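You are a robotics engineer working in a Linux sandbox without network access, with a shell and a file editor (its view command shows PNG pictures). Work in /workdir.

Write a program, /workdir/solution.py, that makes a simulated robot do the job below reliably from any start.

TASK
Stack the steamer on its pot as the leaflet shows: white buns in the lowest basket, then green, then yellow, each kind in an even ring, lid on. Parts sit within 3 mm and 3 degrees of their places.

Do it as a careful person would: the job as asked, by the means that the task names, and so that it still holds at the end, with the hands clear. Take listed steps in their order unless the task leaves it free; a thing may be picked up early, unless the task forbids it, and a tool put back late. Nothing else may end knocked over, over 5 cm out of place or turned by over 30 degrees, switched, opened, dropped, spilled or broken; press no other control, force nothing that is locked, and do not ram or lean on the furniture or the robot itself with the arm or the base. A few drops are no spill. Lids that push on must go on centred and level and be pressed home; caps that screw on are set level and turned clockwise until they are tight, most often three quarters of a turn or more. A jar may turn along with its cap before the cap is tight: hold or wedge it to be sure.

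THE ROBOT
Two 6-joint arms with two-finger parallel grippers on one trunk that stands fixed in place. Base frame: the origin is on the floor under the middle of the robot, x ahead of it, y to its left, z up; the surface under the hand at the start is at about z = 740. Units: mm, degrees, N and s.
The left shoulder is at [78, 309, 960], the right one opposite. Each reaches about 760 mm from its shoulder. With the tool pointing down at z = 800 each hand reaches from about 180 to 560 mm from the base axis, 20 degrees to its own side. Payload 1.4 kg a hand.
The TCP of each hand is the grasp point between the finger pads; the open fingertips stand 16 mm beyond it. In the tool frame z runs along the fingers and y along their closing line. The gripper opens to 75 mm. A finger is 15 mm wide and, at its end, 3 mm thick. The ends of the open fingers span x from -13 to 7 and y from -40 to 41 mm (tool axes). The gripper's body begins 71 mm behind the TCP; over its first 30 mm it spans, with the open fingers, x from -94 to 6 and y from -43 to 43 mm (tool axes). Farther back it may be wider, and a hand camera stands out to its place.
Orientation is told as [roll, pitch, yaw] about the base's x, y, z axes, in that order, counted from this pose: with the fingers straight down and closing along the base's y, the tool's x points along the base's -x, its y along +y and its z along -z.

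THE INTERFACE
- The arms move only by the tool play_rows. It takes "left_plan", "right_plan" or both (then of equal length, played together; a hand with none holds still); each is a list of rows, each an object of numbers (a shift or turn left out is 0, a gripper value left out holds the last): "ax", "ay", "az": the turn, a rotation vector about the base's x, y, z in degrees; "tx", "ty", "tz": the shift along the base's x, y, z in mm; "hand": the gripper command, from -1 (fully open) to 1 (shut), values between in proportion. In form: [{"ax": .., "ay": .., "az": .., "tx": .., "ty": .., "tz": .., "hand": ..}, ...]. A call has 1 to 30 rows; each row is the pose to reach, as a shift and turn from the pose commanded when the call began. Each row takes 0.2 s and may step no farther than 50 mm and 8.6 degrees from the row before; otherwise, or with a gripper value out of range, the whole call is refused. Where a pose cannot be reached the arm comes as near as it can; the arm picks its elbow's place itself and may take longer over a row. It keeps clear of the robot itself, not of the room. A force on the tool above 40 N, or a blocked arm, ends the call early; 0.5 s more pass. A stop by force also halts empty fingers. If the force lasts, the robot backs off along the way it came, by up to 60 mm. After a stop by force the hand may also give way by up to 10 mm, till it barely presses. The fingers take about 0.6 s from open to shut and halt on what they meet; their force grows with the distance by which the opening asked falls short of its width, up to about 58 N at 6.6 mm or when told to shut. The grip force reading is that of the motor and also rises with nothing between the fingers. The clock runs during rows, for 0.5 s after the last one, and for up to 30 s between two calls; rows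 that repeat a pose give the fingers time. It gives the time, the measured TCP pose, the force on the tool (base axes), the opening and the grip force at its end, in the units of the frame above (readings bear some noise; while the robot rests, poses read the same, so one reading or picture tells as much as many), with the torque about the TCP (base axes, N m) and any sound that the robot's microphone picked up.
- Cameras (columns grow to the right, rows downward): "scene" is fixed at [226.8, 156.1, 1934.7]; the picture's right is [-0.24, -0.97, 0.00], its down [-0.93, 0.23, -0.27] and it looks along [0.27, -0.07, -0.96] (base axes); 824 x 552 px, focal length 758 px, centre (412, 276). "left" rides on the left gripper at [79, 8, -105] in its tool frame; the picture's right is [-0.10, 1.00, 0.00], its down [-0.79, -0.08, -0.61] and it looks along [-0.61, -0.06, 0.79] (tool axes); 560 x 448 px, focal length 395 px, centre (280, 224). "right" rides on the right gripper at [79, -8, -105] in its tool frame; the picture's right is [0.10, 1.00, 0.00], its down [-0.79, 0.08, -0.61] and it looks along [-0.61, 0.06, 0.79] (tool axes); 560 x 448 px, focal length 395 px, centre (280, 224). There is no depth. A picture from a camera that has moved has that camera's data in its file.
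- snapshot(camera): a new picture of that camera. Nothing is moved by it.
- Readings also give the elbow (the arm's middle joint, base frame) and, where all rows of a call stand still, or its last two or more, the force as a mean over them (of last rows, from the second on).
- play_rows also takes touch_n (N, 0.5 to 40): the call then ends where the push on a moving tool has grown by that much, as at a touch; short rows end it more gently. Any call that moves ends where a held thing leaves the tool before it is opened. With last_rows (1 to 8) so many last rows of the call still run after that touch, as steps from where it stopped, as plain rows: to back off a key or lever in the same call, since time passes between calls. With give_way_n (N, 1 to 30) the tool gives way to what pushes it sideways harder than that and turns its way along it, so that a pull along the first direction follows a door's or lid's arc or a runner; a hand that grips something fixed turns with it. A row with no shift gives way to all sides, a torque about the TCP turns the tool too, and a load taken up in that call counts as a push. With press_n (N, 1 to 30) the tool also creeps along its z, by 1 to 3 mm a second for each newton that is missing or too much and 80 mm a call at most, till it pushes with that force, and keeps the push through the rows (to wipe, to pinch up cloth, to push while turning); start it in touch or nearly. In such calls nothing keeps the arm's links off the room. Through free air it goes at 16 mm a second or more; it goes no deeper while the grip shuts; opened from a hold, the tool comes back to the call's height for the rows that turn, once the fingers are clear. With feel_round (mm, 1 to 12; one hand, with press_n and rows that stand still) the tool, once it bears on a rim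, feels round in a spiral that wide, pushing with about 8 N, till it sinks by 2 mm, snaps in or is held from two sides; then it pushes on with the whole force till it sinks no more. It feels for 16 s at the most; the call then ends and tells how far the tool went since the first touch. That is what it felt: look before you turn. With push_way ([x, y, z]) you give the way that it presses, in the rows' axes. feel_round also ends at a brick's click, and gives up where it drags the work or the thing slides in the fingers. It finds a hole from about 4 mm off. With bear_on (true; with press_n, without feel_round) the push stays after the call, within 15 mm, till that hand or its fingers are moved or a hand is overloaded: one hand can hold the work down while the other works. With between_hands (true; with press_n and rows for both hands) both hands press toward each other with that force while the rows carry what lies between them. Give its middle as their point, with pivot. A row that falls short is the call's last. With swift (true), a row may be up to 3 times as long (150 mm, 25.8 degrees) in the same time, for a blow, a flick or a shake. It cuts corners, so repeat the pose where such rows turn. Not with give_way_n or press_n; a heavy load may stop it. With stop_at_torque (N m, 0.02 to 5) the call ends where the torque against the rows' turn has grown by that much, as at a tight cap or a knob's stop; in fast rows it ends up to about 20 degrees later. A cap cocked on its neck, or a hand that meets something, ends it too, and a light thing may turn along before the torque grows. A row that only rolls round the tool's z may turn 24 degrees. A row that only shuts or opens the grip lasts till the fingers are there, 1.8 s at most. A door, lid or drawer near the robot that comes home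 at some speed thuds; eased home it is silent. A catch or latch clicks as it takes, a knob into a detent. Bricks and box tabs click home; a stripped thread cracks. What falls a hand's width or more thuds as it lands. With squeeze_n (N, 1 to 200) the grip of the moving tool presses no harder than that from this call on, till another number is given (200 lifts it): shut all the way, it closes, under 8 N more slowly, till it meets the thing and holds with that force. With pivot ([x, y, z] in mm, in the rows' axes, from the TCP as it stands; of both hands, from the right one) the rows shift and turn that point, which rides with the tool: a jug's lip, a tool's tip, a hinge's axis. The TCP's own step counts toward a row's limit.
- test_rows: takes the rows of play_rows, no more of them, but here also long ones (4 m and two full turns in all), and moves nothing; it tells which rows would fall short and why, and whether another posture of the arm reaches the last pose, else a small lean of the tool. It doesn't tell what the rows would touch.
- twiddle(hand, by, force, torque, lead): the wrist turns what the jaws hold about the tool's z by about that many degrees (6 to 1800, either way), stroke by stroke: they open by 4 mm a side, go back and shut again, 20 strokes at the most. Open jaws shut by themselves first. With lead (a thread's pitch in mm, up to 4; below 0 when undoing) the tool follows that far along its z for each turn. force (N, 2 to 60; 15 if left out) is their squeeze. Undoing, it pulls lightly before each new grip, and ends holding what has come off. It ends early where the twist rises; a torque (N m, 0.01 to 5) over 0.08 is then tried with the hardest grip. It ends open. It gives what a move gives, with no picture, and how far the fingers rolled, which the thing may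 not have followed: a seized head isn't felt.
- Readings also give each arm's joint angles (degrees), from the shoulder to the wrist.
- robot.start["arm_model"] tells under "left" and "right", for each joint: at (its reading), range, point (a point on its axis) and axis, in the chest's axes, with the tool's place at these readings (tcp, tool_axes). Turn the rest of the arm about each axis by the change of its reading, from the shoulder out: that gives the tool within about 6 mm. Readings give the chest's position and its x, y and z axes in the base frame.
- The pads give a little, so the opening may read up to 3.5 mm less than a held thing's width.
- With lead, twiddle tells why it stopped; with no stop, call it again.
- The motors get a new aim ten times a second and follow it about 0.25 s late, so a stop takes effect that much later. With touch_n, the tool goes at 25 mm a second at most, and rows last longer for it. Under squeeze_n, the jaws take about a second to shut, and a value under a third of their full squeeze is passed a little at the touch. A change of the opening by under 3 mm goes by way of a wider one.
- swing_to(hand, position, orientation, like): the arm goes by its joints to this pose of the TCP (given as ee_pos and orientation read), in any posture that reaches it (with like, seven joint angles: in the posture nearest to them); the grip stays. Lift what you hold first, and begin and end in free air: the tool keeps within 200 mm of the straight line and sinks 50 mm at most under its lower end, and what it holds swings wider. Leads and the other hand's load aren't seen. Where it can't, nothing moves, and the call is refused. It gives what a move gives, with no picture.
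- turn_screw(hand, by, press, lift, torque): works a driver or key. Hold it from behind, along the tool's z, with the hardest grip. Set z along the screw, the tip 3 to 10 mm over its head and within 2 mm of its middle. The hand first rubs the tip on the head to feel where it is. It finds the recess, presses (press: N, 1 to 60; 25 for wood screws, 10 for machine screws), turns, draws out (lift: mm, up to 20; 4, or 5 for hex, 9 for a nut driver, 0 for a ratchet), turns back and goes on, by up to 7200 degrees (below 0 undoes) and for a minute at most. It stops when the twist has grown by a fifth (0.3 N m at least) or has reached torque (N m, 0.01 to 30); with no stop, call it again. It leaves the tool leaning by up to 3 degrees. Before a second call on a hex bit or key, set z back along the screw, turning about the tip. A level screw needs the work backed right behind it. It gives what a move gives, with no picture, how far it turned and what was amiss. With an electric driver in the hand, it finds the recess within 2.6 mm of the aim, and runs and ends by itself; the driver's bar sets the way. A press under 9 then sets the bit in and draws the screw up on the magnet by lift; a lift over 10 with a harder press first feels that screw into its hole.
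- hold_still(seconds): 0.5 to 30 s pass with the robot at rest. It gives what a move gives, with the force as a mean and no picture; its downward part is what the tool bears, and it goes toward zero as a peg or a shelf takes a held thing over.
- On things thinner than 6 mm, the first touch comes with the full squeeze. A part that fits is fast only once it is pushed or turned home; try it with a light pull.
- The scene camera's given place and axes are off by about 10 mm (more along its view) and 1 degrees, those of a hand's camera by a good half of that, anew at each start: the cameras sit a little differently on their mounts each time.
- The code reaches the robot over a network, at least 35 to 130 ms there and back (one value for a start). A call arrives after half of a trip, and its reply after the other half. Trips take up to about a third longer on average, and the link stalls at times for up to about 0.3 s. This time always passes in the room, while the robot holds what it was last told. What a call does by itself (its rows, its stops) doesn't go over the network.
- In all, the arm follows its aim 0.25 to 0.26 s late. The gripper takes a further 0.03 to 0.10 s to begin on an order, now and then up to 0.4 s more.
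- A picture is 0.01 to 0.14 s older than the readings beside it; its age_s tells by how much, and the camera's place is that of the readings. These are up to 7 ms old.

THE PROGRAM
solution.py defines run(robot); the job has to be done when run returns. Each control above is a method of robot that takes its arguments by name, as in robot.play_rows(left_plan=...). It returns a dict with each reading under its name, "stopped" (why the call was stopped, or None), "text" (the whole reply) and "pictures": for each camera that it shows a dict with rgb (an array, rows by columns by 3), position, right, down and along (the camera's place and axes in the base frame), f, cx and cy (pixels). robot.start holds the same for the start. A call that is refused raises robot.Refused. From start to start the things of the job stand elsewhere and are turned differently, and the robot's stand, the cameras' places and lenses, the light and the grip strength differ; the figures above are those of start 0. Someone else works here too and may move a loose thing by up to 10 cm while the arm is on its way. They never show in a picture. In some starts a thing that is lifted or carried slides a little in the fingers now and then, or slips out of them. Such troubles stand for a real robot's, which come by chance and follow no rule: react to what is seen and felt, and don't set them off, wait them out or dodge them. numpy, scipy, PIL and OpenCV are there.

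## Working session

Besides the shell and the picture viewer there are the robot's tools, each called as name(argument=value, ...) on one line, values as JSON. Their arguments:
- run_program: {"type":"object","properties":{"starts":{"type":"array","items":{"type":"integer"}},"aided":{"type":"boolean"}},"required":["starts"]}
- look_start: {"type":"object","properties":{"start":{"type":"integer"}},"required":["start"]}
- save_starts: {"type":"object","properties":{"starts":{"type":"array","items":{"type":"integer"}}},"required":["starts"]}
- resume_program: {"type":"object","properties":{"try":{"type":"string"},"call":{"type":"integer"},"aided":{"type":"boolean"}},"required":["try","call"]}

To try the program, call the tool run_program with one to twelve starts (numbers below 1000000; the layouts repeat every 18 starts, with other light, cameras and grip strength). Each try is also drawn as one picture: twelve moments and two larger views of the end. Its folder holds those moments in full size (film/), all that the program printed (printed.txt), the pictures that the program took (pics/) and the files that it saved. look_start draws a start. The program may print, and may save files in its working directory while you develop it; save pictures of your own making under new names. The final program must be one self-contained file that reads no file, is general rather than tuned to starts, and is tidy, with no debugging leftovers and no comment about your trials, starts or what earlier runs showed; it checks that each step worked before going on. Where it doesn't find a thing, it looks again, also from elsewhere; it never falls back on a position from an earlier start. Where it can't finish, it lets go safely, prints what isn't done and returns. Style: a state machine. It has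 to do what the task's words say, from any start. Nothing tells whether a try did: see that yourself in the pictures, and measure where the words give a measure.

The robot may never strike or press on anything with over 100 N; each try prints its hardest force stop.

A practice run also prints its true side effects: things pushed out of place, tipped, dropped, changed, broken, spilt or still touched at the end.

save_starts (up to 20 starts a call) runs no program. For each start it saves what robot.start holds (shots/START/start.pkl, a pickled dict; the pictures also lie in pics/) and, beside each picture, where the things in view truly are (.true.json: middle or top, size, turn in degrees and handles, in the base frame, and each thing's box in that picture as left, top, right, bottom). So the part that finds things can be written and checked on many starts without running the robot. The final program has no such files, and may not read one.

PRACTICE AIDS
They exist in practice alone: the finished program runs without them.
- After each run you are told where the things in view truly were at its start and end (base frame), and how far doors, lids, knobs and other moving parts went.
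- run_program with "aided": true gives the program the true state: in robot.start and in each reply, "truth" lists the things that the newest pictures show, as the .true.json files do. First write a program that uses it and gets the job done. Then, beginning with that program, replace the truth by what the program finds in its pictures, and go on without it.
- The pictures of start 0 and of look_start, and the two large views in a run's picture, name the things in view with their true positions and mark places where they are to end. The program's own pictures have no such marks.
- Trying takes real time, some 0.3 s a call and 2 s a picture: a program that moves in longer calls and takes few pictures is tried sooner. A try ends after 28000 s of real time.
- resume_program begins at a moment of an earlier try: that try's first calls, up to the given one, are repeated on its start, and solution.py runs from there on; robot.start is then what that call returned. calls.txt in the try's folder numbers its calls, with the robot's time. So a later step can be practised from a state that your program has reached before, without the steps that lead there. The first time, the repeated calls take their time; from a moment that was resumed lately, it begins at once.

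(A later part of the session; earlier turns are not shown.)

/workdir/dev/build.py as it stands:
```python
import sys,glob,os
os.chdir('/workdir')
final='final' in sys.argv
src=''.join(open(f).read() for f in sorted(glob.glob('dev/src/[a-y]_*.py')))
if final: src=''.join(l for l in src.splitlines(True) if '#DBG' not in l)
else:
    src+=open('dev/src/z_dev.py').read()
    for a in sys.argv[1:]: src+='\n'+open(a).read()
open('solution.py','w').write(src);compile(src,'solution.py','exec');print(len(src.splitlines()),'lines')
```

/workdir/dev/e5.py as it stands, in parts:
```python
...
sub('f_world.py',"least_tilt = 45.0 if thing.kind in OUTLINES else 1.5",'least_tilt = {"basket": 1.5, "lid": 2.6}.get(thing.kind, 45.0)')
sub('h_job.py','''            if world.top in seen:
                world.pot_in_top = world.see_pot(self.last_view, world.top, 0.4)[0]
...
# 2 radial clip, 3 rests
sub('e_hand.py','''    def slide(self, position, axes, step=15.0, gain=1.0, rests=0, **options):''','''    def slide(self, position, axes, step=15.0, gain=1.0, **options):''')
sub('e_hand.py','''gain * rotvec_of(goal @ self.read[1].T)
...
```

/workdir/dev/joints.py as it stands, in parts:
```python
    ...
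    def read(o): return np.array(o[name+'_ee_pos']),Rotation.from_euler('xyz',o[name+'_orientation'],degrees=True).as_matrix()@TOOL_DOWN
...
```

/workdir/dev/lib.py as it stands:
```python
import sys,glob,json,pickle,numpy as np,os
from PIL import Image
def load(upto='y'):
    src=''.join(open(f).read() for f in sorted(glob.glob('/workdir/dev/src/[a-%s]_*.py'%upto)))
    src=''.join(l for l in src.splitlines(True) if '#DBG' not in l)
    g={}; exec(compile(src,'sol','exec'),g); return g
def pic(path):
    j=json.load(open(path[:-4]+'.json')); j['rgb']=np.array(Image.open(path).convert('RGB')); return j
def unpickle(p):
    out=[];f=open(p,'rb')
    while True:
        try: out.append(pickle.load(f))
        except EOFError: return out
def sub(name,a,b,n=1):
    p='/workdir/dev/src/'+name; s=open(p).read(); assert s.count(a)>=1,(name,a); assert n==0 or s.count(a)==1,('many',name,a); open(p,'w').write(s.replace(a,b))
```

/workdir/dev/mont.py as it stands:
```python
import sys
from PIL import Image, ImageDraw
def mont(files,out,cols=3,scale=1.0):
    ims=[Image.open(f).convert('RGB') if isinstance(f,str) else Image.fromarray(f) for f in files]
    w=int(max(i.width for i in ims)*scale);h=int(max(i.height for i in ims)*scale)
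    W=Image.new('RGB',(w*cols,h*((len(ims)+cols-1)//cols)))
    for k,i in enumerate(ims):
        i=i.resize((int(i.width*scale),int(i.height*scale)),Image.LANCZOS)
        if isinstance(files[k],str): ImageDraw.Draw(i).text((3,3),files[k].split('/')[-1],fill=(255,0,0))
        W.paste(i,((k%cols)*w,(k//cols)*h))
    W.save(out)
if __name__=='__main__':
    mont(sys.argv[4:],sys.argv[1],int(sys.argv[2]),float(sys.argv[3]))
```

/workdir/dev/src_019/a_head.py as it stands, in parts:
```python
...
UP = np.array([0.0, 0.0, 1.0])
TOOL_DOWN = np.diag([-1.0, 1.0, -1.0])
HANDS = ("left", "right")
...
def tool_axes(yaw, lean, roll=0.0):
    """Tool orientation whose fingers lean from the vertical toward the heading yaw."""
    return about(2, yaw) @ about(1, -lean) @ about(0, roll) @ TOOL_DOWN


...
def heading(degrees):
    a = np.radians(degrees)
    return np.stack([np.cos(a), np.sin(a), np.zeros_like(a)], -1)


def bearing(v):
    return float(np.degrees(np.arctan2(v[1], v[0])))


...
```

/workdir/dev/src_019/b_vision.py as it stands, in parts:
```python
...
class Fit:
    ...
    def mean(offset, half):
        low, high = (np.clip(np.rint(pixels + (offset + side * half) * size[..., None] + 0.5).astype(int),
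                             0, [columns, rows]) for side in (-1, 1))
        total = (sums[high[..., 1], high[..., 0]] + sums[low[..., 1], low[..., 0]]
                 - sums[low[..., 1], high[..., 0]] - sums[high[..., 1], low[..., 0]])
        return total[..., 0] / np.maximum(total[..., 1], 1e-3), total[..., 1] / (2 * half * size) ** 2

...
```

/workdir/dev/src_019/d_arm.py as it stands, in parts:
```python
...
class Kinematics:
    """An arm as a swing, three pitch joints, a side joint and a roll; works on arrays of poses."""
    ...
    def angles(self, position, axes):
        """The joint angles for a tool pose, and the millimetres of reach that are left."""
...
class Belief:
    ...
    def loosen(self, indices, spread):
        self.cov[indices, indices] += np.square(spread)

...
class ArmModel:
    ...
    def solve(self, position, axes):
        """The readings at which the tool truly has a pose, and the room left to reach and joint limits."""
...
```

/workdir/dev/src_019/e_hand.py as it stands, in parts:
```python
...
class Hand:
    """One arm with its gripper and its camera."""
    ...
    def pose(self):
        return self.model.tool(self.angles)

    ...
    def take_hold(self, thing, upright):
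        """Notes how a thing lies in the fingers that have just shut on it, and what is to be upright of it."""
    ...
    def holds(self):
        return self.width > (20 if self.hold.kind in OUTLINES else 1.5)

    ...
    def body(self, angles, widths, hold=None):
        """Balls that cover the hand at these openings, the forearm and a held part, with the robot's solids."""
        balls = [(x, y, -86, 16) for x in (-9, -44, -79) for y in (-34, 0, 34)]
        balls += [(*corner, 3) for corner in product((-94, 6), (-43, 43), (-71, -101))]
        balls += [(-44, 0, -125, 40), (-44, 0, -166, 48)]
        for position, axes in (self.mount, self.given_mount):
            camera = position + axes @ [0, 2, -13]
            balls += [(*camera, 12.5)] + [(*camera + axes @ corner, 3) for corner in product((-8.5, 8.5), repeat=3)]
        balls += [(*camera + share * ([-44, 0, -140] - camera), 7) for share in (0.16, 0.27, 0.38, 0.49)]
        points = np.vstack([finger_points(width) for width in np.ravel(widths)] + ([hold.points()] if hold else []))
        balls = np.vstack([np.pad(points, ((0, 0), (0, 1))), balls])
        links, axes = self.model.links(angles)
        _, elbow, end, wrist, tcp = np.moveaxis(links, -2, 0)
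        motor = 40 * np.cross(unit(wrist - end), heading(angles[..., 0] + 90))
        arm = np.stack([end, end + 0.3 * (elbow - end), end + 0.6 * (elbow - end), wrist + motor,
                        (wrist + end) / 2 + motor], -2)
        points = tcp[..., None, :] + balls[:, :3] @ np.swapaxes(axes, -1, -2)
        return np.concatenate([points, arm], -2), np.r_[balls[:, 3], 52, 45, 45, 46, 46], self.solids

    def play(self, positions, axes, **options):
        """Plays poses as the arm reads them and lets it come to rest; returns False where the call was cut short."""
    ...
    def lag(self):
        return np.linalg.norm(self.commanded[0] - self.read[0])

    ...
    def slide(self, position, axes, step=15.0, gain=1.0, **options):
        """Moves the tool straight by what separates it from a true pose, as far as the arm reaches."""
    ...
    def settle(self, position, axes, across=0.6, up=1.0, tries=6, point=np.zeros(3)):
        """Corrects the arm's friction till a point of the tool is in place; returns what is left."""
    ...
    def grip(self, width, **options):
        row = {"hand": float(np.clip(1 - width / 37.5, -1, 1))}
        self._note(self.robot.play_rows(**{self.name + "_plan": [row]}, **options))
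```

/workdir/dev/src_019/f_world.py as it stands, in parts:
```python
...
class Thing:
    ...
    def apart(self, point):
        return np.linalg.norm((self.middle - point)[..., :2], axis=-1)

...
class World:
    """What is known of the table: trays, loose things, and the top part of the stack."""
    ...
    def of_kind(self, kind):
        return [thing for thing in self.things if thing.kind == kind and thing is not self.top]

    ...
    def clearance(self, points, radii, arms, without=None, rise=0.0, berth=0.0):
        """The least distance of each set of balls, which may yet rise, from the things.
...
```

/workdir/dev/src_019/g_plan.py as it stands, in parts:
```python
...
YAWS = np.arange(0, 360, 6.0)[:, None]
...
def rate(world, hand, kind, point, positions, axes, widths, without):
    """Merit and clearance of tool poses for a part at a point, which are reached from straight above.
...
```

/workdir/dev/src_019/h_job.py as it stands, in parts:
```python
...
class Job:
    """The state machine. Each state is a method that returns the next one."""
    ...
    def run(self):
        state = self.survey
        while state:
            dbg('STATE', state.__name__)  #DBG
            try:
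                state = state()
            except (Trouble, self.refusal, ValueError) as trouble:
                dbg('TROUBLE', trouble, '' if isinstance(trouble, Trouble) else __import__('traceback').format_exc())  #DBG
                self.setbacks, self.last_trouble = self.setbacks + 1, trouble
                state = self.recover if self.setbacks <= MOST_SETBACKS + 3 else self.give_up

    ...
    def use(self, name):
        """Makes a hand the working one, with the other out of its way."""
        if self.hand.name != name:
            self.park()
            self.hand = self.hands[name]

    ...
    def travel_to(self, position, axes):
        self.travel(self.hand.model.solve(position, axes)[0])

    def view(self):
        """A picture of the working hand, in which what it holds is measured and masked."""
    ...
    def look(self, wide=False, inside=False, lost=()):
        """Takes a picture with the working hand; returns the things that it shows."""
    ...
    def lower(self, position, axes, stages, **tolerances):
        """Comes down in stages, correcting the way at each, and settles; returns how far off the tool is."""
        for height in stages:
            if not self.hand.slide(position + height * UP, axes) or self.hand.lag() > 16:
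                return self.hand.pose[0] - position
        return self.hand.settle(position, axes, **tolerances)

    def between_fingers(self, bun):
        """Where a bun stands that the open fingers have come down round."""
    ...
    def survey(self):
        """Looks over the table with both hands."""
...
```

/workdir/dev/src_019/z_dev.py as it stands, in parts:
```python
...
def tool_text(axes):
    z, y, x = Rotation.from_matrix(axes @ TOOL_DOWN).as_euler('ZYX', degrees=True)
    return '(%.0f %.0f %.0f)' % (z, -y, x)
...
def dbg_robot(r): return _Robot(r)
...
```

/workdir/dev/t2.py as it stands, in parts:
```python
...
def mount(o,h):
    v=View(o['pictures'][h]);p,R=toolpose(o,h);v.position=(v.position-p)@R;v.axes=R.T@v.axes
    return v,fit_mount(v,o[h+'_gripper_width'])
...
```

```bash
cd /workdir/dev; cat > t94.py <<'EOF'
from show import *
np.set_printoptions(precision=1,suppress=True,linewidth=200)
for folder in sorted(glob.glob('/workdir/runs/019_*')):
    C=unpickle(folder+'/calls.pkl'); st=C[0][2]; out=[]
    for n in HANDS:
        k=Kinematics(st['arm_model'][n],np.array(st['chest position']))
        D=[]
        for _,_,o in C:
            if n+'_ee_pos' in o:
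                R=Rotation.from_euler('xyz',o[n+'_orientation'],degrees=True).as_matrix()@TOOL_DOWN
                a,sp=k.angles(np.array(o[n+'_ee_pos']),R); D.append((o[n+'_joint angles'][3],a[2],sp))
        D=np.array(D); D=D[np.argsort(D[:,0])]
        p=st['pictures'][n]; R=Rotation.from_euler('xyz',st[n+'_orientation'],degrees=True).as_matrix()@TOOL_DOWN
        out.append('%s L%s tcp%s min %s mid %.1f given %s'%(n[0],k.links,k.tcp,D[0],np.median(D[:,0]-D[:,1]),(np.array(p['position'])-st[n+'_ee_pos'])@R))
    print(folder[-3:],' | '.join(out))
print(st['arm_model']['right']['range'])
EOF
python3 t94.py | cut -c1-250
```

```text
101 l L[264.  252.2  74. ] tcp[ 44.   -0.1 166.3] min [29.4 16.   5. ] mid 13.8 given [  79.7    7.8 -105.1] | r L[264.  252.3  74.1] tcp[ 43.9  -0.  166.3] min [58.8 45.1 39.4] mid 13.8 given [  79.8   -8.8 -104.5]
102 l L[264.  252.3  74.1] tcp[ 44.    0.  166.3] min [22.8  9.1  1.6] mid 13.8 given [  78.9    7.3 -105.4] | r L[264.  252.2  74.1] tcp[ 44.   -0.  166.3] min [53.7 40.1 31.2] mid 13.8 given [  77.9   -8.6 -104.6]
103 l L[264.  252.2  74. ] tcp[ 44.   -0.  166.4] min [25.9 11.9  2.8] mid 13.8 given [  78.8    8.  -105.3] | r L[264.  252.3  74. ] tcp[ 44.   -0.  166.3] min [31.1 17.4  6. ] mid 13.8 given [  78.7   -6.6 -104.5]
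105 l L[264.  252.3  74. ] tcp[ 44.   -0.  166.4] min [36.2 22.7 10.1] mid 13.7 given [  79.5    7.7 -104.9] | r L[264.  252.2  74. ] tcp[ 44.   -0.  166.3] min [31.4 17.4  5.9] mid 13.7 given [  80.1   -8.3 -104.6]
106 l L[264.  252.3  74. ] tcp[ 44.    0.  166.3] min [26.9 13.3  3.5] mid 13.7 given [  79.8    7.6 -105. ] | r L[264.  252.3  74. ] tcp[ 44.    0.  166.3] min [16.4  1.4  0. ] mid 13.8 given [  80.2   -8.6 -104.7]
109 l L[264.  252.2  74. ] tcp[ 44.   -0.  166.3] min [33.6 19.4  7.3] mid 13.8 given [  78.8    7.  -105.4] | r L[264.  252.3  74.1] tcp[ 44.   -0.  166.3] min [71.6 57.7 64.1] mid 13.8 given [  77.9   -9.  -104.4]
110 l L[264.  252.2  74. ] tcp[ 44.    0.1 166.3] min [27.8 14.3  4. ] mid 13.7 given [  79.8    7.6 -104.9] | r L[264.  252.2  74. ] tcp[ 43.9  -0.  166.4] min [ 88.6  75.  106.5] mid 13.7 given [  80.1   -8.5 -104.3]
124 l L[264.  252.2  74. ] tcp[ 44.    0.  166.3] min [31.3 17.1  5.7] mid 13.8 given [  79.2    7.3 -105.3] | r L[264.  252.2  74. ] tcp[ 44.   -0.  166.3] min [26.8 13.3  3.5] mid 13.8 given [  77.9   -9.2 -104.5]
t95 l L[264.  252.3  74. ] tcp[ 44.   -0.1 166.4] min [29.9 16.2  5.2] mid 13.7 given [  79.     7.4 -105.2] | r L[264.  252.2  74.1] tcp[ 44.    0.  166.3] min [37.2 23.9 11.2] mid 13.7 given [  77.9   -7.7 -104.6]
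t96 l L[264.  252.3  74.1] tcp[ 44.   -0.1 166.3] min [26.9 12.9  3.3] mid 13.8 given [  79.1    7.7 -105.4] | r L[264.  252.3  74. ] tcp[ 43.9  -0.1 166.2] min [27.9 14.1  3.9] mid 13.7 given [  80.1   -6.4 -104.6]
t97 l L[264.  252.2  74. ] tcp[ 44.   -0.  166.2] min [23.   8.9  1.6] mid 13.9 given [  79.1    7.7 -105.2] | r L[264.  252.2  74. ] tcp[ 44.   -0.  166.4] min [55.1 41.1 32.8] mid 13.9 given [  78.1   -7.2 -104.5]
t98 l L[264.  252.3  74.1] tcp[ 44.   -0.  166.3] min [38.3 24.8 12. ] mid 13.7 given [  78.7    8.1 -105. ] | r L[264.  252.3  74. ] tcp[ 44.    0.  166.3] min [83.7 69.9 93.1] mid 13.7 given [  79.2   -6.  -104.4]
[[-148.0, 173.0], [-88.0, 118.0], [0.0, 0.0], [2.0, 175.0], [-88.0, 88.0], [2.0, 178.0], [-118.0, 118.0]]
```

```bash
cd /workdir/dev; cat > x_cam.py <<'EOF'

def run(robot):
    np.set_printoptions(precision=1,suppress=True,linewidth=200)
    robot=dbg_robot(robot); job=Job(robot); job.survey(); job.use('right'); h=job.hand; w=job.world; f=open('cam.txt','w')
    t=min(w.of_kind('yellow'),key=lambda t:t.apart(np.array([651,-327,0])))
    print('mount',h.mount[0],'given',h.given_mount[0],file=f)
    for lean in (63,):
        axes=tool_axes(20,lean); p=t.middle-60*heading(20); z0=740-(axes@[79,-8,-105])[2]+24
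        job.travel_to(np.r_[p[:2],z0+25],axes); job.look(); h.settle(np.r_[p[:2],z0],axes); job.look()
        for k in range(22):
            h.play((h.commanded[0]-2*UP)[None],h.commanded[1][None]); o=_CALLS[3]; s=''
            if k%2: s=''.join(x.kind[0] for x in job.look())
            P,R=h.pose
            print(k,'tcp %.1f'%P[2],tool_text(R),'fit %.1f nom %.1f'%((P+R@h.mount[0])[2]-740,(P+R@[79,-8,-105])[2]-740),'lag',h.commanded[0]-h.read[0],'F',o['right_wrist_force'],'M',o['right_moment'],s,file=f,flush=True)
            if o['right_wrist_force'][2]>22 or h.lag()>22: break
        h.slide(h.pose[0]+50*UP,axes)
EOF
cd ..; python3 dev/build.py dev/x_cam.py
```

```text
2492 lines
```

run_program(starts=[106,124,88,70], aided=true)

```text
start 106: the program ran to its end; ended at 89 s after 60 calls; force stops 0; side effects: none; picture: runs/020_start106/film.png
truly, at the start (base frame, mm): steamer pot middle [513.0, 90.0, 777.0], turned -90.0 degrees; bamboo basket middle [384.0, 291.0, 771.0], turned -89.0 degrees; pork bun middle [435.0, -129.0, 758.0], turned -42.0 degrees; pork bun middle [340.0, -361.0, 754.0], turned -142.0 degrees; pork bun middle [506.0, -100.0, 758.0], turned -113.0 degrees; pork bun middle [444.0, -281.0, 758.0], turned -91.0 degrees; pork bun middle [649.0, -90.0, 754.0], turned 169.0 degrees; bamboo basket middle [383.0, 457.0, 771.0], turned -64.0 degrees; spinach bun middle [328.0, 83.0, 754.0], turned -56.0 degrees; spinach bun middle [540.0, -452.0, 754.0], turned 148.0 degrees; spinach bun middle [387.0, -278.0, 758.0], turned 44.0 degrees; spinach bun middle [751.0, -192.0, 754.0], turned -45.0 degrees; spinach bun middle [561.0, -54.0, 758.0], turned -87.0 degrees; bamboo basket middle [550.0, 292.0, 771.0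], turned -39.0 degrees; open dumpling middle [651.0, -327.0, 755.0], turned -126.0 degrees; open dumpling middle [545.0, -212.0, 759.0], turned -65.0 degrees
truly, at the end (base frame, mm): steamer pot middle [513.0, 90.0, 777.0], turned -90.0 degrees; bamboo basket middle [384.0, 291.0, 771.0], turned -89.0 degrees; pork bun middle [435.0, -129.0, 758.0], turned -42.0 degrees; pork bun middle [506.0, -100.0, 758.0], turned -113.0 degrees; pork bun middle [444.0, -281.0, 758.0], turned -91.0 degrees; pork bun middle [649.0, -90.0, 754.0], turned 169.0 degrees; bamboo basket middle [383.0, 457.0, 771.0], turned -64.0 degrees; spinach bun middle [328.0, 83.0, 754.0], turned -56.0 degrees; spinach bun middle [540.0, -452.0, 754.0], turned 148.0 degrees; spinach bun middle [387.0, -278.0, 758.0], turned 44.0 degrees; spinach bun middle [751.0, -192.0, 754.0], turned -45.0 degrees; spinach bun middle [561.0, -54.0, 758.0], turned -87.0 degrees; bamboo basket middle [550.0, 292.0, 771.0], turned -39.0 degrees; open dumpling middle [651.0, -327.0, 755.0], turned -126.0 degrees; open dumpling middle [545.0, -212.0, 759.0], turned -65.0 degrees; open dumpling middle [298.0, -84.0, 755.0], turned -27.0 degrees

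start 124: the program crashed; ended at 70 s after 36 calls; force stops 0; side effects: none; picture: runs/020_start124/film.png
truly, at the start (base frame, mm): steamer pot middle [513.0, 90.0, 777.0], turned -90.0 degrees; bamboo basket middle [384.0, 291.0, 771.0], turned -89.0 degrees; pork bun middle [435.0, -129.0, 758.0], turned -42.0 degrees; pork bun middle [340.0, -361.0, 754.0], turned -142.0 degrees; pork bun middle [506.0, -100.0, 758.0], turned -113.0 degrees; pork bun middle [444.0, -281.0, 758.0], turned -91.0 degrees; pork bun middle [649.0, -90.0, 754.0], turned 169.0 degrees; bamboo basket middle [383.0, 457.0, 771.0], turned -64.0 degrees; spinach bun middle [328.0, 83.0, 754.0], turned -56.0 degrees; spinach bun middle [540.0, -452.0, 754.0], turned 148.0 degrees; spinach bun middle [387.0, -278.0, 758.0], turned 44.0 degrees; spinach bun middle [751.0, -192.0, 754.0], turned -45.0 degrees; spinach bun middle [561.0, -54.0, 758.0], turned -87.0 degrees; bamboo basket middle [550.0, 292.0, 771.0], turned -39.0 degrees; open dumpling middle [651.0, -327.0, 755.0], turned -126.0 degrees; open dumpling middle [545.0, -212.0, 759.0], turned -65.0 degrees
truly, at the end (base frame, mm): steamer pot middle [513.0, 90.0, 777.0], turned -90.0 degrees; bamboo basket middle [384.0, 291.0, 771.0], turned -89.0 degrees; pork bun middle [435.0, -129.0, 758.0], turned -42.0 degrees; pork bun middle [340.0, -361.0, 754.0], turned -142.0 degrees; pork bun middle [506.0, -100.0, 758.0], turned -113.0 degrees; pork bun middle [444.0, -281.0, 758.0], turned -91.0 degrees; pork bun middle [649.0, -90.0, 754.0], turned 169.0 degrees; bamboo basket middle [383.0, 457.0, 771.0], turned -64.0 degrees; spinach bun middle [328.0, 83.0, 754.0], turned -56.0 degrees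; spinach bun middle [387.0, -278.0, 758.0], turned 44.0 degrees; spinach bun middle [751.0, -192.0, 754.0], turned -45.0 degrees; spinach bun middle [561.0, -54.0, 758.0], turned -87.0 degrees; bamboo basket middle [550.0, 292.0, 771.0], turned -39.0 degrees; open dumpling middle [647.0, -395.0, 755.0], turned -123.0 degrees; open dumpling middle [545.0, -212.0, 759.0], turned -65.0 degrees; open dumpling middle [298.0, -84.0, 755.0], turned -27.0 degrees
Traceback (most recent call last):
  File "solution.py", line 2488, in run
    if k%2: s=''.join(x.kind[0] for x in job.look())
                                         ~~~~~~~~^^
  File "solution.py", line 1924, in look
    seen = world.see(hand, view, wide, lost)
  File "solution.py", line 1491, in see
    seen += self._take_in([Sighting(hand, view, kind, fit) for kind in OUTLINES for fit in find_buns(
                                                                                           ~~~~~~~~~^
  File "solution.py", line 434, in find_buns
    fit = fitted(spot)
  File "solution.py", line 426, in fitted
    return fit_bun(view, kind, start, axis, (25, 25, height_sd))
  File "solution.py", line 323, in fit_bun
    return fit_edges(view, Fit(middle, axis), lambda fit: bun_contour(view, kind, fit), search,
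  File "solution.py", line 266, in fit_edges
    offsets, quality = search(pixels, normals, reach)
                       ~~~~~~^^^^^^^^^^^^^^^^^^^^^^^^
  File "solution.py", line 313, in search
    found, strength = strongest(offsets, -slope(view.sample(like, lines), 1.4), reach)
                                                ~~~~~~~~~~~^^^^^^^^^^^^^
  File "solution.py", line 162, in sample
    values = cv2.remap(image, grid[..., 0], grid[..., 1], cv2.INTER_LINEAR)
cv2.error: OpenCV(4.12.0) /io/opencv/modules/imgproc/src/imgwarp.cpp:1713: error: (-215:Assertion failed) dst.cols < SHRT_MAX && dst.rows < SHRT_MAX && src.cols < SHRT_MAX && src.rows < SHRT_MAX in function 'remap'

start 88: the program ran to its end; ended at 94 s after 63 calls; force stops 0; side effects: none; picture: runs/020_start88/film.png
truly, at the start (base frame, mm): steamer pot middle [513.0, 90.0, 777.0], turned -90.0 degrees; bamboo basket middle [384.0, 291.0, 771.0], turned -89.0 degrees; pork bun middle [435.0, -129.0, 758.0], turned -42.0 degrees; pork bun middle [341.0, -361.0, 754.0], turned -142.0 degrees; pork bun middle [506.0, -100.0, 758.0], turned -113.0 degrees; pork bun middle [444.0, -281.0, 758.0], turned -91.0 degrees; pork bun middle [649.0, -90.0, 754.0], turned 169.0 degrees; bamboo basket middle [383.0, 457.0, 771.0], turned -64.0 degrees; spinach bun middle [328.0, 83.0, 754.0], turned -56.0 degrees; spinach bun middle [541.0, -452.0, 754.0], turned 148.0 degrees; spinach bun middle [387.0, -278.0, 758.0], turned 44.0 degrees; spinach bun middle [752.0, -192.0, 754.0], turned -45.0 degrees; spinach bun middle [561.0, -54.0, 758.0], turned -87.0 degrees; bamboo basket middle [550.0, 293.0, 771.0], turned -39.0 degrees; open dumpling middle [651.0, -327.0, 755.0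], turned -126.0 degrees; open dumpling middle [545.0, -212.0, 759.0], turned -65.0 degrees
truly, at the end (base frame, mm): steamer pot middle [513.0, 90.0, 777.0], turned -90.0 degrees; bamboo basket middle [384.0, 291.0, 771.0], turned -89.0 degrees; pork bun middle [435.0, -129.0, 758.0], turned -42.0 degrees; pork bun middle [341.0, -361.0, 754.0], turned -142.0 degrees; pork bun middle [506.0, -100.0, 758.0], turned -113.0 degrees; pork bun middle [444.0, -281.0, 758.0], turned -91.0 degrees; pork bun middle [649.0, -90.0, 754.0], turned 169.0 degrees; bamboo basket middle [383.0, 457.0, 771.0], turned -64.0 degrees; spinach bun middle [328.0, 83.0, 754.0], turned -56.0 degrees; spinach bun middle [541.0, -452.0, 754.0], turned 148.0 degrees; spinach bun middle [387.0, -278.0, 758.0], turned 44.0 degrees; spinach bun middle [752.0, -192.0, 754.0], turned -45.0 degrees; spinach bun middle [561.0, -54.0, 758.0], turned -87.0 degrees; bamboo basket middle [550.0, 293.0, 771.0], turned -39.0 degrees; open dumpling middle [651.0, -327.0, 755.0], turned -126.0 degrees; open dumpling middle [545.0, -212.0, 759.0], turned -65.0 degrees

start 70: the program ran to its end; ended at 92 s after 58 calls; force stops 0; side effects: none; picture: runs/020_start70/film.png
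truly, at the start (base frame, mm): steamer pot middle [513.0, 90.0, 777.0], turned -90.0 degrees; bamboo basket middle [384.0, 291.0, 771.0], turned -89.0 degrees; pork bun middle [435.0, -129.0, 758.0], turned -42.0 degrees; pork bun middle [340.0, -361.0, 754.0], turned -142.0 degrees; pork bun middle [506.0, -100.0, 758.0], turned -113.0 degrees; pork bun middle [444.0, -281.0, 758.0], turned -91.0 degrees; pork bun middle [649.0, -90.0, 754.0], turned 169.0 degrees; bamboo basket middle [383.0, 457.0, 771.0], turned -64.0 degrees; spinach bun middle [328.0, 83.0, 754.0], turned -56.0 degrees; spinach bun middle [540.0, -452.0, 754.0], turned 148.0 degrees; spinach bun middle [387.0, -278.0, 758.0], turned 44.0 degrees; spinach bun middle [751.0, -192.0, 754.0], turned -45.0 degrees; spinach bun middle [561.0, -54.0, 758.0], turned -87.0 degrees; bamboo basket middle [550.0, 292.0, 771.0], turned -39.0 degrees; open dumpling middle [651.0, -327.0, 755.0], turned -126.0 degrees; open dumpling middle [545.0, -212.0, 759.0], turned -65.0 degrees
truly, at the end (base frame, mm): steamer pot middle [513.0, 90.0, 777.0], turned -90.0 degrees; bamboo basket middle [384.0, 291.0, 771.0], turned -89.0 degrees; pork bun middle [435.0, -129.0, 758.0], turned -42.0 degrees; pork bun middle [340.0, -361.0, 754.0], turned -142.0 degrees; pork bun middle [506.0, -100.0, 758.0], turned -113.0 degrees; pork bun middle [444.0, -281.0, 758.0], turned -91.0 degrees; pork bun middle [649.0, -90.0, 754.0], turned 169.0 degrees; bamboo basket middle [383.0, 457.0, 771.0], turned -64.0 degrees; spinach bun middle [328.0, 83.0, 754.0], turned -56.0 degrees; spinach bun middle [387.0, -278.0, 758.0], turned 44.0 degrees; spinach bun middle [751.0, -192.0, 754.0], turned -45.0 degrees; spinach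 bun middle [561.0, -54.0, 758.0], turned -87.0 degrees; bamboo basket middle [550.0, 292.0, 771.0], turned -39.0 degrees; open dumpling middle [651.0, -327.0, 755.0], turned -126.0 degrees; open dumpling middle [545.0, -212.0, 759.0], turned -65.0 degrees; open dumpling middle [298.0, -84.0, 755.0], turned -27.0 degrees
```

```bash
cd /workdir; for s in 106 88 70; do echo == $s; cut -c1-150 runs/020_start$s/cam.txt; done; sed -n 195,340p dev/src/b_vision.py
```

```text
== 106
mount [  81.3   -5.5 -106.4] given [  80.2   -8.6 -104.7]
0 tcp 785.7 (20 63 0) fit 21.8 nom 23.2 lag [ 0.3  1.6 -0.4] F [3.7, -1.5, -2.0] M [0.0, 0.07, -0.07] 
1 tcp 786.9 (20 63 -0) fit 22.5 nom 23.9 lag [ 0.8  0.5 -3.5] F [1.1, -0.3, 0.9] M [-0.02, 0.02, -0.01] yg
2 tcp 784.3 (20 63 0) fit 20.1 nom 21.4 lag [ 0.2  0.6 -2.9] F [0.7, 0.6, 1.3] M [-0.02, 0.04, -0.05] 
3 tcp 782.7 (20 63 -0) fit 18.5 nom 19.9 lag [ 1.3  0.2 -3.1] F [-1.6, 0.5, 1.4] M [-0.02, 0.02, -0.01] yg
4 tcp 778.3 (20 63 0) fit 14.4 nom 15.8 lag [ 0.7  0.2 -0.7] F [-2.0, 0.5, 1.6] M [0.01, 0.03, 0.05] 
5 tcp 778.4 (20 63 0) fit 14.4 nom 15.7 lag [ 1.4  0.4 -2.7] F [-1.5, 0.0, 2.0] M [-0.01, 0.02, 0.03] y
6 tcp 775.9 (20 63 0) fit 12.1 nom 13.4 lag [ 0.9  0.9 -2.2] F [-1.5, 0.8, 0.6] M [0.01, 0.02, -0.01] 
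7 tcp 776.6 (20 63 0) fit 12.6 nom 13.9 lag [ 1.7  0.4 -4.7] F [-3.5, 0.6, 3.3] M [-0.2, 0.37, -0.05] y
8 tcp 775.7 (20 63 0) fit 11.9 nom 13.2 lag [ 0.8  0.5 -5.9] F [-3.8, 0.2, 4.7] M [-0.26, 0.48, -0.08] 
9 tcp 776.6 (20 63 0) fit 12.5 nom 13.9 lag [ 1.7  0.5 -8.5] F [-5.7, 0.9, 6.3] M [-0.4, 0.91, -0.05] y
10 tcp 775.6 (20 63 0) fit 11.7 nom 13.1 lag [ 0.5  1.  -9.6] F [-5.4, 0.7, 7.7] M [-0.39, 0.87, -0.07] 
11 tcp 776.3 (19 63 0) fit 12.4 nom 13.8 lag [  0.7   1.5 -12.2] F [-6.2, -0.2, 9.4] M [-0.52, 1.2, -0.12] y
12 tcp 775.4 (19 63 0) fit 11.7 nom 13.1 lag [  0.    1.9 -13.3] F [-6.9, 1.0, 10.2] M [-0.6, 1.52, -0.13] 
13 tcp 775.9 (19 63 0) fit 12.3 nom 13.7 lag [ -0.1   2.6 -15.6] F [-8.6, 1.0, 12.9] M [-0.74, 1.83, -0.16] y
14 tcp 775.1 (18 63 1) fit 11.5 nom 12.9 lag [ -1.4   3.6 -16.8] F [-8.2, 0.3, 14.5] M [-0.83, 2.12, -0.23] 
15 tcp 776.1 (18 63 1) fit 12.3 nom 13.7 lag [ -0.5   3.7 -19.7] F [-8.9, 0.5, 14.3] M [-0.8, 2.14, -0.25] y
16 tcp 775.0 (18 63 1) fit 11.3 nom 12.7 lag [ -1.5   4.  -20.6] F [-9.5, 0.7, 16.5] M [-0.96, 2.42, -0.23] 
17 tcp 776.3 (17 63 1) fit 12.3 nom 13.7 lag [ -1.2   4.6 -23.8] F [-11.1, 1.4, 18.2] M [-1.04, 2.69, -0.29] y
== 88
mount [ 74.   -8.9 -96.1] given [  80.5   -8.1 -104.3]
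0 tcp 785.4 (20 63 -0) fit 23.7 nom 23.3 lag [ 1.7 -0.9  1.4] F [0.8, 0.4, 0.1] M [0.01, 0.02, 0.01] 
1 tcp 787.2 (20 63 -1) fit 25.3 nom 24.8 lag [ 2.2 -1.3 -1.8] F [-2.5, 0.9, 1.3] M [0.05, 0.04, 0.01] yg
2 tcp 785.8 (20 63 -1) fit 23.5 nom 23.0 lag [ 0.8 -1.2 -2.4] F [-1.2, -0.2, 0.8] M [0.01, 0.04, 0.03] 
3 tcp 783.5 (21 63 -1) fit 21.3 nom 20.9 lag [ 1.9 -2.  -1.9] F [-1.7, 0.3, 1.2] M [0.01, 0.01, 0.0] yg
4 tcp 780.6 (20 63 -1) fit 18.4 nom 17.9 lag [ 0.9 -1.8 -1. ] F [-1.3, 0.6, 1.2] M [0.01, 0.01, 0.02] 
5 tcp 779.8 (21 63 -1) fit 17.7 nom 17.3 lag [ 2.1 -1.3 -2.3] F [-1.4, -0.4, 0.9] M [0.03, 0.02, 0.08] yg
6 tcp 775.4 (20 63 -0) fit 13.7 nom 13.3 lag [ 1.5 -1.4  0. ] F [-1.2, 1.1, 0.3] M [0.01, 0.01, 0.01] 
7 tcp 775.2 (20 63 -1) fit 13.5 nom 13.1 lag [ 2.2 -1.2 -2. ] F [-2.6, 0.3, 1.7] M [0.02, 0.04, -0.02] y
8 tcp 773.8 (20 63 -0) fit 12.0 nom 11.5 lag [ 0.8 -0.4 -2.7] F [-1.8, 0.2, 3.7] M [-0.17, 0.29, -0.04] 
9 tcp 774.6 (20 63 -1) fit 12.9 nom 12.5 lag [ 2.1 -0.6 -5.5] F [-1.7, 0.2, 4.1] M [-0.18, 0.43, -0.11] y
10 tcp 773.5 (20 63 -0) fit 11.7 nom 11.3 lag [ 0.7 -0.1 -6.5] F [-4.9, 0.7, 5.6] M [-0.27, 0.61, -0.1] 
11 tcp 774.5 (20 63 -1) fit 12.9 nom 12.5 lag [ 2.  -0.3 -9.4] F [-4.7, 0.8, 7.2] M [-0.38, 0.83, -0.11] y
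12 tcp 773.3 (20 63 -0) fit 11.5 nom 11.0 lag [  0.6   0.2 -10.2] F [-4.3, 1.2, 7.5] M [-0.4, 1.07, -0.15] 
13 tcp 774.4 (20 63 -1) fit 12.8 nom 12.4 lag [  1.7   0.7 -13.2] F [-5.2, 0.5, 9.5] M [-0.5, 1.41, -0.11] y
14 tcp 773.2 (20 63 -0) fit 11.3 nom 10.9 lag [  0.5   0.9 -13.9] F [-6.7, 0.6, 9.8] M [-0.62, 1.57, -0.12] 
15 tcp 774.4 (19 63 -1) fit 12.7 nom 12.3 lag [  0.9   1.2 -16.9] F [-7.6, 0.5, 13.0] M [-0.78, 1.9, -0.12] y
16 tcp 773.6 (19 63 0) fit 11.6 nom 11.2 lag [ -0.5   2.  -18.1] F [-6.7, 1.1, 13.0] M [-0.68, 1.88, -0.23] 
17 tcp 774.2 (18 63 0) fit 12.5 nom 12.1 lag [ -0.    2.7 -20.5] F [-9.0, 0.6, 15.8] M [-0.79, 2.22, -0.23] y
18 tcp 773.0 (18 63 0) fit 11.3 nom 10.9 lag [ -1.1   2.9 -21.3] F [-10.4, 1.0, 18.3] M [-0.93, 2.64, -0.28] 
19 tcp 774.2 (18 63 0) fit 12.5 nom 12.1 lag [ -0.7   2.8 -24.3] F [-10.5, 1.1, 18.0] M [-0.97, 2.85, -0.29] y
== 70
mount [  71.8  -10.1 -104.9] given [  78.7   -9.6 -104.8]
0 tcp 786.8 (20 63 -0) fit 29.8 nom 23.4 lag [-0.6 -0.1 -2.9] F [0.6, 0.3, 1.7] M [0.03, 0.01, 0.02] 
1 tcp 786.0 (20 63 0) fit 28.6 nom 22.2 lag [-0.1  0.2 -3.9] F [0.0, 0.1, 1.0] M [0.02, 0.04, -0.02] gy
2 tcp 782.4 (20 63 0) fit 25.6 nom 19.2 lag [ 0.1 -0.4 -2.3] F [-2.2, 0.4, 3.0] M [0.0, 0.08, 0.03] 
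3 tcp 779.6 (20 63 0) fit 22.7 nom 16.3 lag [ 1.  -0.3 -1.3] F [-0.7, -0.1, 0.7] M [0.0, 0.04, 0.03] ygg
4 tcp 778.3 (20 63 -0) fit 21.7 nom 15.3 lag [ 0.6 -0.4 -2.1] F [0.4, 0.6, -1.3] M [-0.01, -0.08, 0.03] 
5 tcp 776.0 (19 63 0) fit 19.4 nom 13.0 lag [ 1.5  0.1 -1.5] F [-2.5, 0.0, 3.5] M [-0.08, 0.23, -0.01] yg
6 tcp 776.7 (20 63 0) fit 20.2 nom 13.8 lag [ 0.5 -0.  -4.2] F [-2.3, 0.3, 2.8] M [-0.17, 0.32, -0.02] 
7 tcp 776.0 (19 63 0) fit 19.5 nom 13.1 lag [ 0.6  0.5 -5.6] F [-4.0, 0.0, 5.6] M [-0.28, 0.62, -0.06] gyg
8 tcp 776.4 (19 63 0) fit 20.0 nom 13.6 lag [-0.   0.5 -8. ] F [-6.4, 0.9, 5.4] M [-0.36, 0.78, -0.05] 
9 tcp 775.9 (19 63 0) fit 19.5 nom 13.1 lag [ 0.1  0.8 -9.2] F [-5.0, 1.1, 7.6] M [-0.46, 1.08, -0.07] yg
10 tcp 776.3 (19 63 0) fit 20.1 nom 13.7 lag [ -0.4   0.9 -11.7] F [-4.7, 0.6, 8.8] M [-0.47, 1.25, -0.09] 
11 tcp 775.9 (19 63 0) fit 19.4 nom 13.1 lag [ -0.1   1.3 -13.1] F [-5.5, 0.7, 9.4] M [-0.52, 1.36, -0.09] yg
12 tcp 776.1 (19 63 0) fit 19.8 nom 13.4 lag [ -0.6   2.1 -15.4] F [-6.7, 0.7, 12.0] M [-0.67, 1.88, -0.1] 
13 tcp 775.8 (18 63 1) fit 19.4 nom 13.0 lag [ -0.6   2.7 -16.9] F [-8.1, 1.1, 13.8] M [-0.79, 2.05, -0.18] yg
14 tcp 776.2 (18 63 1) fit 19.8 nom 13.4 lag [ -1.    2.8 -19.3] F [-7.9, 0.9, 14.8] M [-0.78, 2.2, -0.12] 
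15 tcp 775.9 (17 63 1) fit 19.3 nom 12.9 lag [ -1.    2.9 -20.8] F [-8.8, 0.7, 16.2] M [-0.82, 2.44, -0.16] yg
16 tcp 776.3 (17 63 2) fit 19.7 nom 13.4 lag [ -1.8   3.7 -23.3] F [-11.1, 1.0, 18.3] M [-0.98, 2.73, -0.19] 


def fit_bun(view, kind, middle, axis=UP, shift_sd=25.0, reaches=None):
    """Fits a bun's outline to where its colour ends."""
    like = view.likeness(kind)

    def search(pixels, normals, reach):
        offsets, lines = scan_lines(pixels, normals, reach + 3)
        found, strength = strongest(offsets, -slope(view.sample(like, lines), 1.4), reach)
        edge = pixels + found[:, None] * normals
        quality = ramp(strength, 0.012, 0.04) * (view.sample(view.free, edge) > 0.99)
        if reach > 3:
            return found, quality
        finer, sharp = colour_edge(view, edge, normals, 1.5)
        return found + finer * (sharp > 0.5), quality

    size = 17 * view.f / np.linalg.norm(middle - view.position)
    reaches = reaches or (max(0.4 * size, 5), max(0.25 * size, 4), max(0.12 * size, 3.5), 3, 3)
    return fit_edges(view, Fit(middle, axis), lambda fit: bun_contour(view, kind, fit), search,
                     reaches, shift_sd, 0.01, 0.65)


def fit_bun_edges(view, kind, middle, axis, shift_sd, roughness=0.0):
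    """Fits a bun's outline to edges of any colour."""
    return fit_edges(view, Fit(middle, axis), lambda fit: bun_contour(view, kind, fit),
                     lambda *line: colour_edge(view, *line), (9, 6, 4, 3), shift_sd, 0.01, roughness)


def track_bun(view, kind, middle, axis, height_sd=np.inf):
    """The fit of a bun that is expected at a place. From near by, its known height keeps the fit from straying."""
    distance = np.linalg.norm(middle - view.position)
    fit = fit_bun(view, kind, middle, axis, (20, 20, min((distance / 77) ** 2, height_sd)))
    if fit.support < 0.68 and distance < 200:
        fit = max(fit, fit_bun_edges(view, kind, middle, axis, (8, 8, 3), 0.65), key=lambda fit: fit.support)
        fit.information *= 0.1
    return fit


def find_held_bun(view, kind, middle, axis):
    """The best fit of a held bun, in the tool's frame, where it may have slid in the pads."""
    best = fit_bun_edges(view, kind, middle, axis, (4, 1.5, 4))
    if best.support < 0.7:
        others = [fit_bun_edges(view, kind, middle + far * view.axes[:, 1], axis, (4, 1.5, 4))
                  for far in (-12, -8, -4, 4, 8)]
        best = max([best] + [fit for fit in others if fit.support > best.support + 0.15], key=lambda fit: fit.support)
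    return best


def bun_spots(view, kind, z, stride=3):
    """Bun-sized blobs of a kind's colour whose middles would lie at height z, best first."""
    rows, columns = view.free.shape
    pixels = np.stack(np.meshgrid(np.arange(0, columns, stride), np.arange(0, rows, stride)), -1).astype(float)
    points = view.on_plane(pixels, z)
    depth = (points - view.position) @ view.axes[:, 2]
    size = np.clip(17 * view.f / np.maximum(depth, 1), 4, 90)
    sums = cv2.integral(np.dstack([view.likeness(kind) * view.free, view.free]))

    def mean(offset, half):
        low, high = (np.clip(np.rint(pixels + (offset + side * half) * size[..., None] + 0.5).astype(int),
                             0, [columns, rows]) for side in (-1, 1))
        total = (sums[high[..., 1], high[..., 0]] + sums[low[..., 1], low[..., 0]]
                 - sums[low[..., 1], high[..., 0]] - sums[high[..., 1], low[..., 0]])
        return total[..., 0] / np.maximum(total[..., 1], 1e-3), total[..., 1] / (2 * half * size) ** 2

    inside, shown = mean(np.zeros(2), 0.62)
    around = np.sort([mean(1.45 * way[:2], 0.2)[0] for way in heading(np.arange(0, 360, 30.0))], axis=0)
    score = (inside - 0.5 * around[8] - 0.5 * around.mean(0)) * ramp(shown, 0.4, 0.9)
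    score = (score * (inside > 0.45) * (size > 4.5)).astype(np.float32)
    spots = []
    while len(spots) < 10 and score.max() > 0.09:
        at = np.unravel_index(np.argmax(score), score.shape)
        spots.append(points[at])
        score[np.linalg.norm(pixels - pixels[at], axis=-1) < 1.3 * size[at]] = 0
    return spots


def has_colour(view, kind, fit, expected=False):
    """Whether the inside of a fitted outline has the kind's colours; an expected bun may lie in shade."""
    edge = view.project(bun_contour(view, kind, fit, 24)[0])
    middle = edge.mean(0)
    pixels = np.concatenate([middle + share * (edge - middle) for share in (0.25, 0.45, 0.65, 0.8)])
    pixels = pixels[view.sample(view.free, pixels) > 0.99]
    if len(pixels) < 20:
        return False
    light, red, yellow = view.sample(view.colours, pixels).T
    like = view.sample(view.likeness(kind), pixels)
    if expected:
        return like.mean() > (0.52 if kind == "white" else 0.65)
    if kind == "white":
        return np.median(like) > 0.55 and np.percentile(light, 80) > -0.1
    if kind == "yellow":
        return like.mean() > 0.55 and (yellow - 1.9 * red > 0.15).mean() > 0.1
    return like.mean() > 0.7


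def tipped_axes(kind, count):
    """The axes of a bun that has tipped over toward each of so many headings."""
    return [np.sin(tilt) * way + np.cos(tilt) * UP for tilt in np.radians(TIPPED_TILTS[kind])
            for way in heading(np.arange(count) * 360.0 / count)]


def height_of_middle(kind, axis):
    """How far the middle of a part with this axis lies over its lowest point."""
    if kind not in OUTLINES:
        return MIDDLES[kind]
    return (OUTLINES[kind] - [0, BUN_MIDDLE]).dot([np.hypot(*axis[:2]), -axis[2]]).max()


def find_buns(view, kind, z, wanted, expected, lost, inside=False):
    """Fits of all buns of a kind on a surface at height z: the expected ones and others, which may be lost ones.

    Inside a basket, whose rim tells their height, less of their outline has to show.
    """
    height_sd, least_seen, least_support = (3.0, 0.4, 0.42) if inside else (25.0, 0.55, 0.55)

    def plausible(fit, spot, expected):
        nearness = np.linalg.norm(fit.origin - view.position) / np.linalg.norm(spot - view.position)
        return (fit.seen > least_seen and fit.support > least_support and abs(nearness - 1) < 0.2
                and has_colour(view, kind, fit, expected))

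    def fitted(start, axis=UP):
        return fit_bun(view, kind, start, axis, (25, 25, height_sd))

    tracked = [(track_bun(view, kind, bun.middle, bun.axis, height_sd), bun.middle) for bun in expected
               if wanted(bun.middle) and view.sees(bun.middle[None]).all()]
    fits = [fit for fit, spot in tracked if plausible(fit, spot, np.linalg.norm(fit.origin - spot) < 10)]
    for spot in filter(wanted, bun_spots(view, kind, z + BUN_MIDDLE)):
        if any(np.linalg.norm((spot - other.origin)[:2]) < (14 if other.support > 0.7 else 5) for other in fits):
            continue
        fit = fitted(spot)
        if fit.support < 0.55 and fit.seen > least_seen:
            start = view.on_plane(view.project(fit.origin), spot[2])
            fit = fitted(start)
            if lost and 0.2 < fit.support < 0.55 and has_colour(view, kind, fit):
                others = [fitted(start, other) for other in tipped_axes(kind, 8)]
                fit = max([fit] + [other for other in others if other.support > 0.65], key=lambda fit: fit.support)
        if plausible(fit, spot, False):
            fit.support -= 0.1
            fits.append(fit)
    fits.sort(key=lambda fit: -fit.support)
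    return [fit for index, fit in enumerate(fits)
            if all(np.linalg.norm(fit.origin - other.origin) > 20 for other in fits[:index])]


def filling_misfit(view, fit):
    """The share of a dumpling's picture in which its filling is not as the fit has it."""
```

```bash
cd /workdir/dev; python3 - <<'EOF'
from lib import sub
sub('e_hand.py','''        for position, axes in (self.mount, self.given_mount):
            camera = position + axes @ [0, 2, -13]
            balls += [(*camera, 12.5)] + [(*camera + axes @ corner, 3) for corner in product((-8.5, 8.5), repeat=3)]
''','''        position, axes = self.given_mount
        camera = position + axes @ [0, 2, -13]
        balls += [(*camera, 12.5)] + [(*camera + axes @ corner, 3) for corner in product((-8.5, 8.5), repeat=3)]
''')
EOF
cat > t95.py <<'EOF'
from show import *
np.set_printoptions(precision=1,suppress=True,linewidth=200)
tray=[(np.array([473.,-171,746]),np.eye(3))]; rows=[]
for run in sorted(glob.glob('/workdir/runs/01[5679]_start*')):
    if not os.path.exists(run+'/world.pkl'): continue
    W=pickle.load(open(run+'/world.pkl','rb')); k=int(run.split('start')[1])
    class R: start=pickle.load(open('/workdir/shots/%d/start.pkl'%(k%18),'rb'))
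    w=World(); hands={n:Hand(R,n,w.belief) for n in HANDS}; w.belief.mean,w.belief.cov=W['mean'],W['cov']
    out=[]
    for n,p,trs in (('right',np.array([751.,-192,753]),tray),('left',np.array([711.,18,753]),[])):
        h=hands[n]; w.trays=trs; way=bearing(p-h.kinematics.base)
        lean,dx,dz,dy=(g.ravel() for g in np.meshgrid(np.arange(50,60,1.),np.arange(-16,5,1.),np.arange(4,19,1.),[-4,0,4.]))
        ax=tool_axes(way+dy,lean); pos=p+dx[:,None]*heading(way+dy)+dz[:,None]*UP
        a,e=h.model.solve(pos,ax); c=w.clearance(*h.body(a,46.)); m=np.einsum('ni,nij->nj',p-2*UP-pos,ax)
        res=[]
        for bend,cl in ((16,2.5),(10,1),(6.5,0)):
            ok=(e>0)&(a[:,2]>bend)&(c>cl)&(m[:,0]<5)
            res.append(m[ok,2].min() if ok.any() else 99)
        i=np.flatnonzero(ok)[np.argmin(m[ok,2])] if ok.any() else 0
        out+=res+[lean[i],dz[i],w.belief.mean[h.model.indices[18]]]
    rows.append([k]+out)
rows=np.array(rows); print(rows[np.argsort(-rows[:,2])][:14]); print(rows[np.argsort(-rows[:,8])][:5]); print(len(rows)); print(np.percentile(rows,[10,50,75,90],axis=0))
EOF
timeout 550 python3 t95.py
```

```text
[[ 70.   15.3  13.6  11.4  54.    5.  -13.4   6.5   3.4   3.4  55.    4.    9.1]
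 [ 52.   14.2  11.2   9.8  54.    5.   -9.1   8.1   5.1   4.3  55.    4.    4.8]
 [124.   14.   11.2   9.8  54.    5.   -9.9   9.2   6.7   5.9  55.    4.    2.3]
 [ 88.   13.4  11.2   9.8  54.    5.   -8.1   9.2   7.5   6.7  55.    4.    1.3]
 [ 40.   14.2  11.2  10.4  54.    6.   -9.3   5.7   3.4   3.4  55.    4.   10.4]
 [ 39.   13.   10.8  10.   54.    4.   -6.9  14.9  12.5  11.1  56.    6.   -9.3]
 [ 89.   12.2  10.    9.2  53.    4.   -5.2   9.2   7.5   6.7  55.    4.   -2. ]
 [106.   11.6  10.    9.2  53.    4.   -6.5  10.8   9.2   7.   56.    6.   -1.7]
 [ 76.   11.6  10.    9.2  53.    4.   -6.3   8.9   5.9   5.1  55.    4.    3. ]
 [ 96.   11.6  10.    9.2  53.    4.   -3.8  11.4   9.2   7.   56.    6.    2.3]
 [ 53.   11.4  10.    9.   52.    5.   -3.   13.3  10.8   9.4  56.    6.   -6.7]
 [ 50.   10.8   9.7   8.7  52.    7.   -3.5  10.8   7.8   7.   56.    6.   -1.3]
 [ 65.   11.6   9.7   8.7  52.    7.   -1.5  12.7   9.4   8.6  56.    6.   -3.8]
 [101.   11.4   9.5   8.7  52.    7.   -2.   11.7   8.6   7.   56.    6.   -0.6]]
[[ 75.    9.1   6.7   4.6  51.    4.    4.   18.3  15.2  13.8  57.    8.  -12.6]
 [ 95.    9.1   6.2   4.6  50.    4.    8.3  16.6  14.4  13.5  57.    9.  -12.2]
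 [ 41.    6.7   5.3   3.9  50.    4.   11.   16.6  13.5  12.7  57.    9.   -7.8]
 [ 59.   10.    7.4   6.6  51.    6.    3.8  15.8  12.7  12.7  57.    9.   -9.6]
 [ 39.   13.   10.8  10.   54.    4.   -6.9  14.9  12.5  11.1  56.    6.   -9.3]]
48
[[ 44.7   6.7   5.2   3.9  50.    4.   -7.2   5.8   3.4   3.4  55.    4.   -7.3]
 [ 71.   10.5   8.5   7.1  51.    4.    2.    9.2   7.    6.7  55.    4.    2. ]
 [ 92.8  11.6   9.7   8.7  52.    5.    7.1  12.5   9.2   7.8  56.    6.    6. ]
 [103.6  13.1  10.9   9.8  54.    6.   11.7  13.8  11.3   9.9  56.    6.    9. ]]
```

```bash
cd /workdir/dev; python3 - <<'EOF'
from lib import sub
# spots too near the camera, and any OpenCV error, must not end the job
sub('b_vision.py',"score = (score * (inside > 0.45) * (size > 4.5)).astype(np.float32)","score = (score * (inside > 0.45) * (size > 4.5) * (depth > 50)).astype(np.float32)")
sub('h_job.py',"except (Trouble, self.refusal, ValueError) as trouble:","except (Trouble, self.refusal, ValueError, cv2.error) as trouble:")
EOF
sed -n 36,48p src/b_vision.py
cat > x_depth.py <<'EOF'

def run(robot):
    np.set_printoptions(precision=1,suppress=True,linewidth=200)
    robot=dbg_robot(robot); job=Job(robot); job.survey(); job.use('right'); h=job.hand; w=job.world; f=open('cam.txt','w')
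    rng=np.random.default_rng(int(h.mount[0][0]*1000)); n=0
    for t in [t for t in w.things if t.kind in('white','green') and not t.doubted]*2:
        if n>=11: break
        depth=rng.uniform(12,19); sq=[10,5][n%2]
        ax=tool_axes(YAWS[:,0],54.); off=-3*UP+8*UP-heading(YAWS[:,0])*(depth-8*np.cos(np.radians(54)))/np.sin(np.radians(54))
        m,c=rate(w,h,t.kind,t.middle,t.middle+off,ax,(50,33),t)
        i=np.argmax(m)
        if c[i]<2: continue
        try:
            h.grip(50); job.travel_to(t.middle+off[i]+40*UP,ax[i])
            if t not in job.look(): continue
            n+=1
            e=job.lower(t.middle+off[i],ax[i],(20,8),across=1.0,up=1.5,tries=6)
            t.middle=job.between_fingers(t); P,R=h.pose; before=(t.middle-3*UP-P)@R
            h.grip(0,squeeze_n=sq); h.take_hold(t,UP); P,R=h.pose; then=(t.middle-3*UP-P)@R; wd=h.width; after=None
            if h.holds():
                h.slide(P+25*UP,R)
                if h.holds():
                    job.view(); job.view(); after=h.hold.middle-3*UP@R
                h.settle(P+0.5*UP,R,tries=3); h.grip(42)
            h.hold=None; h.grip(50); h.slide(P+45*UP,R); old=t.middle; w.belief.loosen(t.indices[:2],10.); s=t in job.look()
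            print('sq',sq,'plan %.1f'%depth,'before',before,'then',then,'w',wd,'after',after,'moved',t.middle-old,s,file=f,flush=True)
        except Trouble as e: h.hold=None; print('trouble',e,file=f,flush=True)
EOF
cd ..; python3 dev/build.py dev/x_depth.py
```

```text
    def project(self, points):
        local = (points - self.position) @ self.axes
        return local[..., :2] / np.maximum(local[..., 2:], 1.0) * self.f + self.centre

    def rays(self, pixels):
        flat = (pixels - self.centre) / self.f
        return unit(np.concatenate([flat, np.ones_like(flat[..., :1])], -1) @ self.axes.T)

    def on_plane(self, pixels, z):
        rays = self.rays(pixels)
        return self.position + rays * (z - self.position[2]) / np.minimum(rays[..., 2:], -1e-3)

    @staticmethod
2503 lines
```

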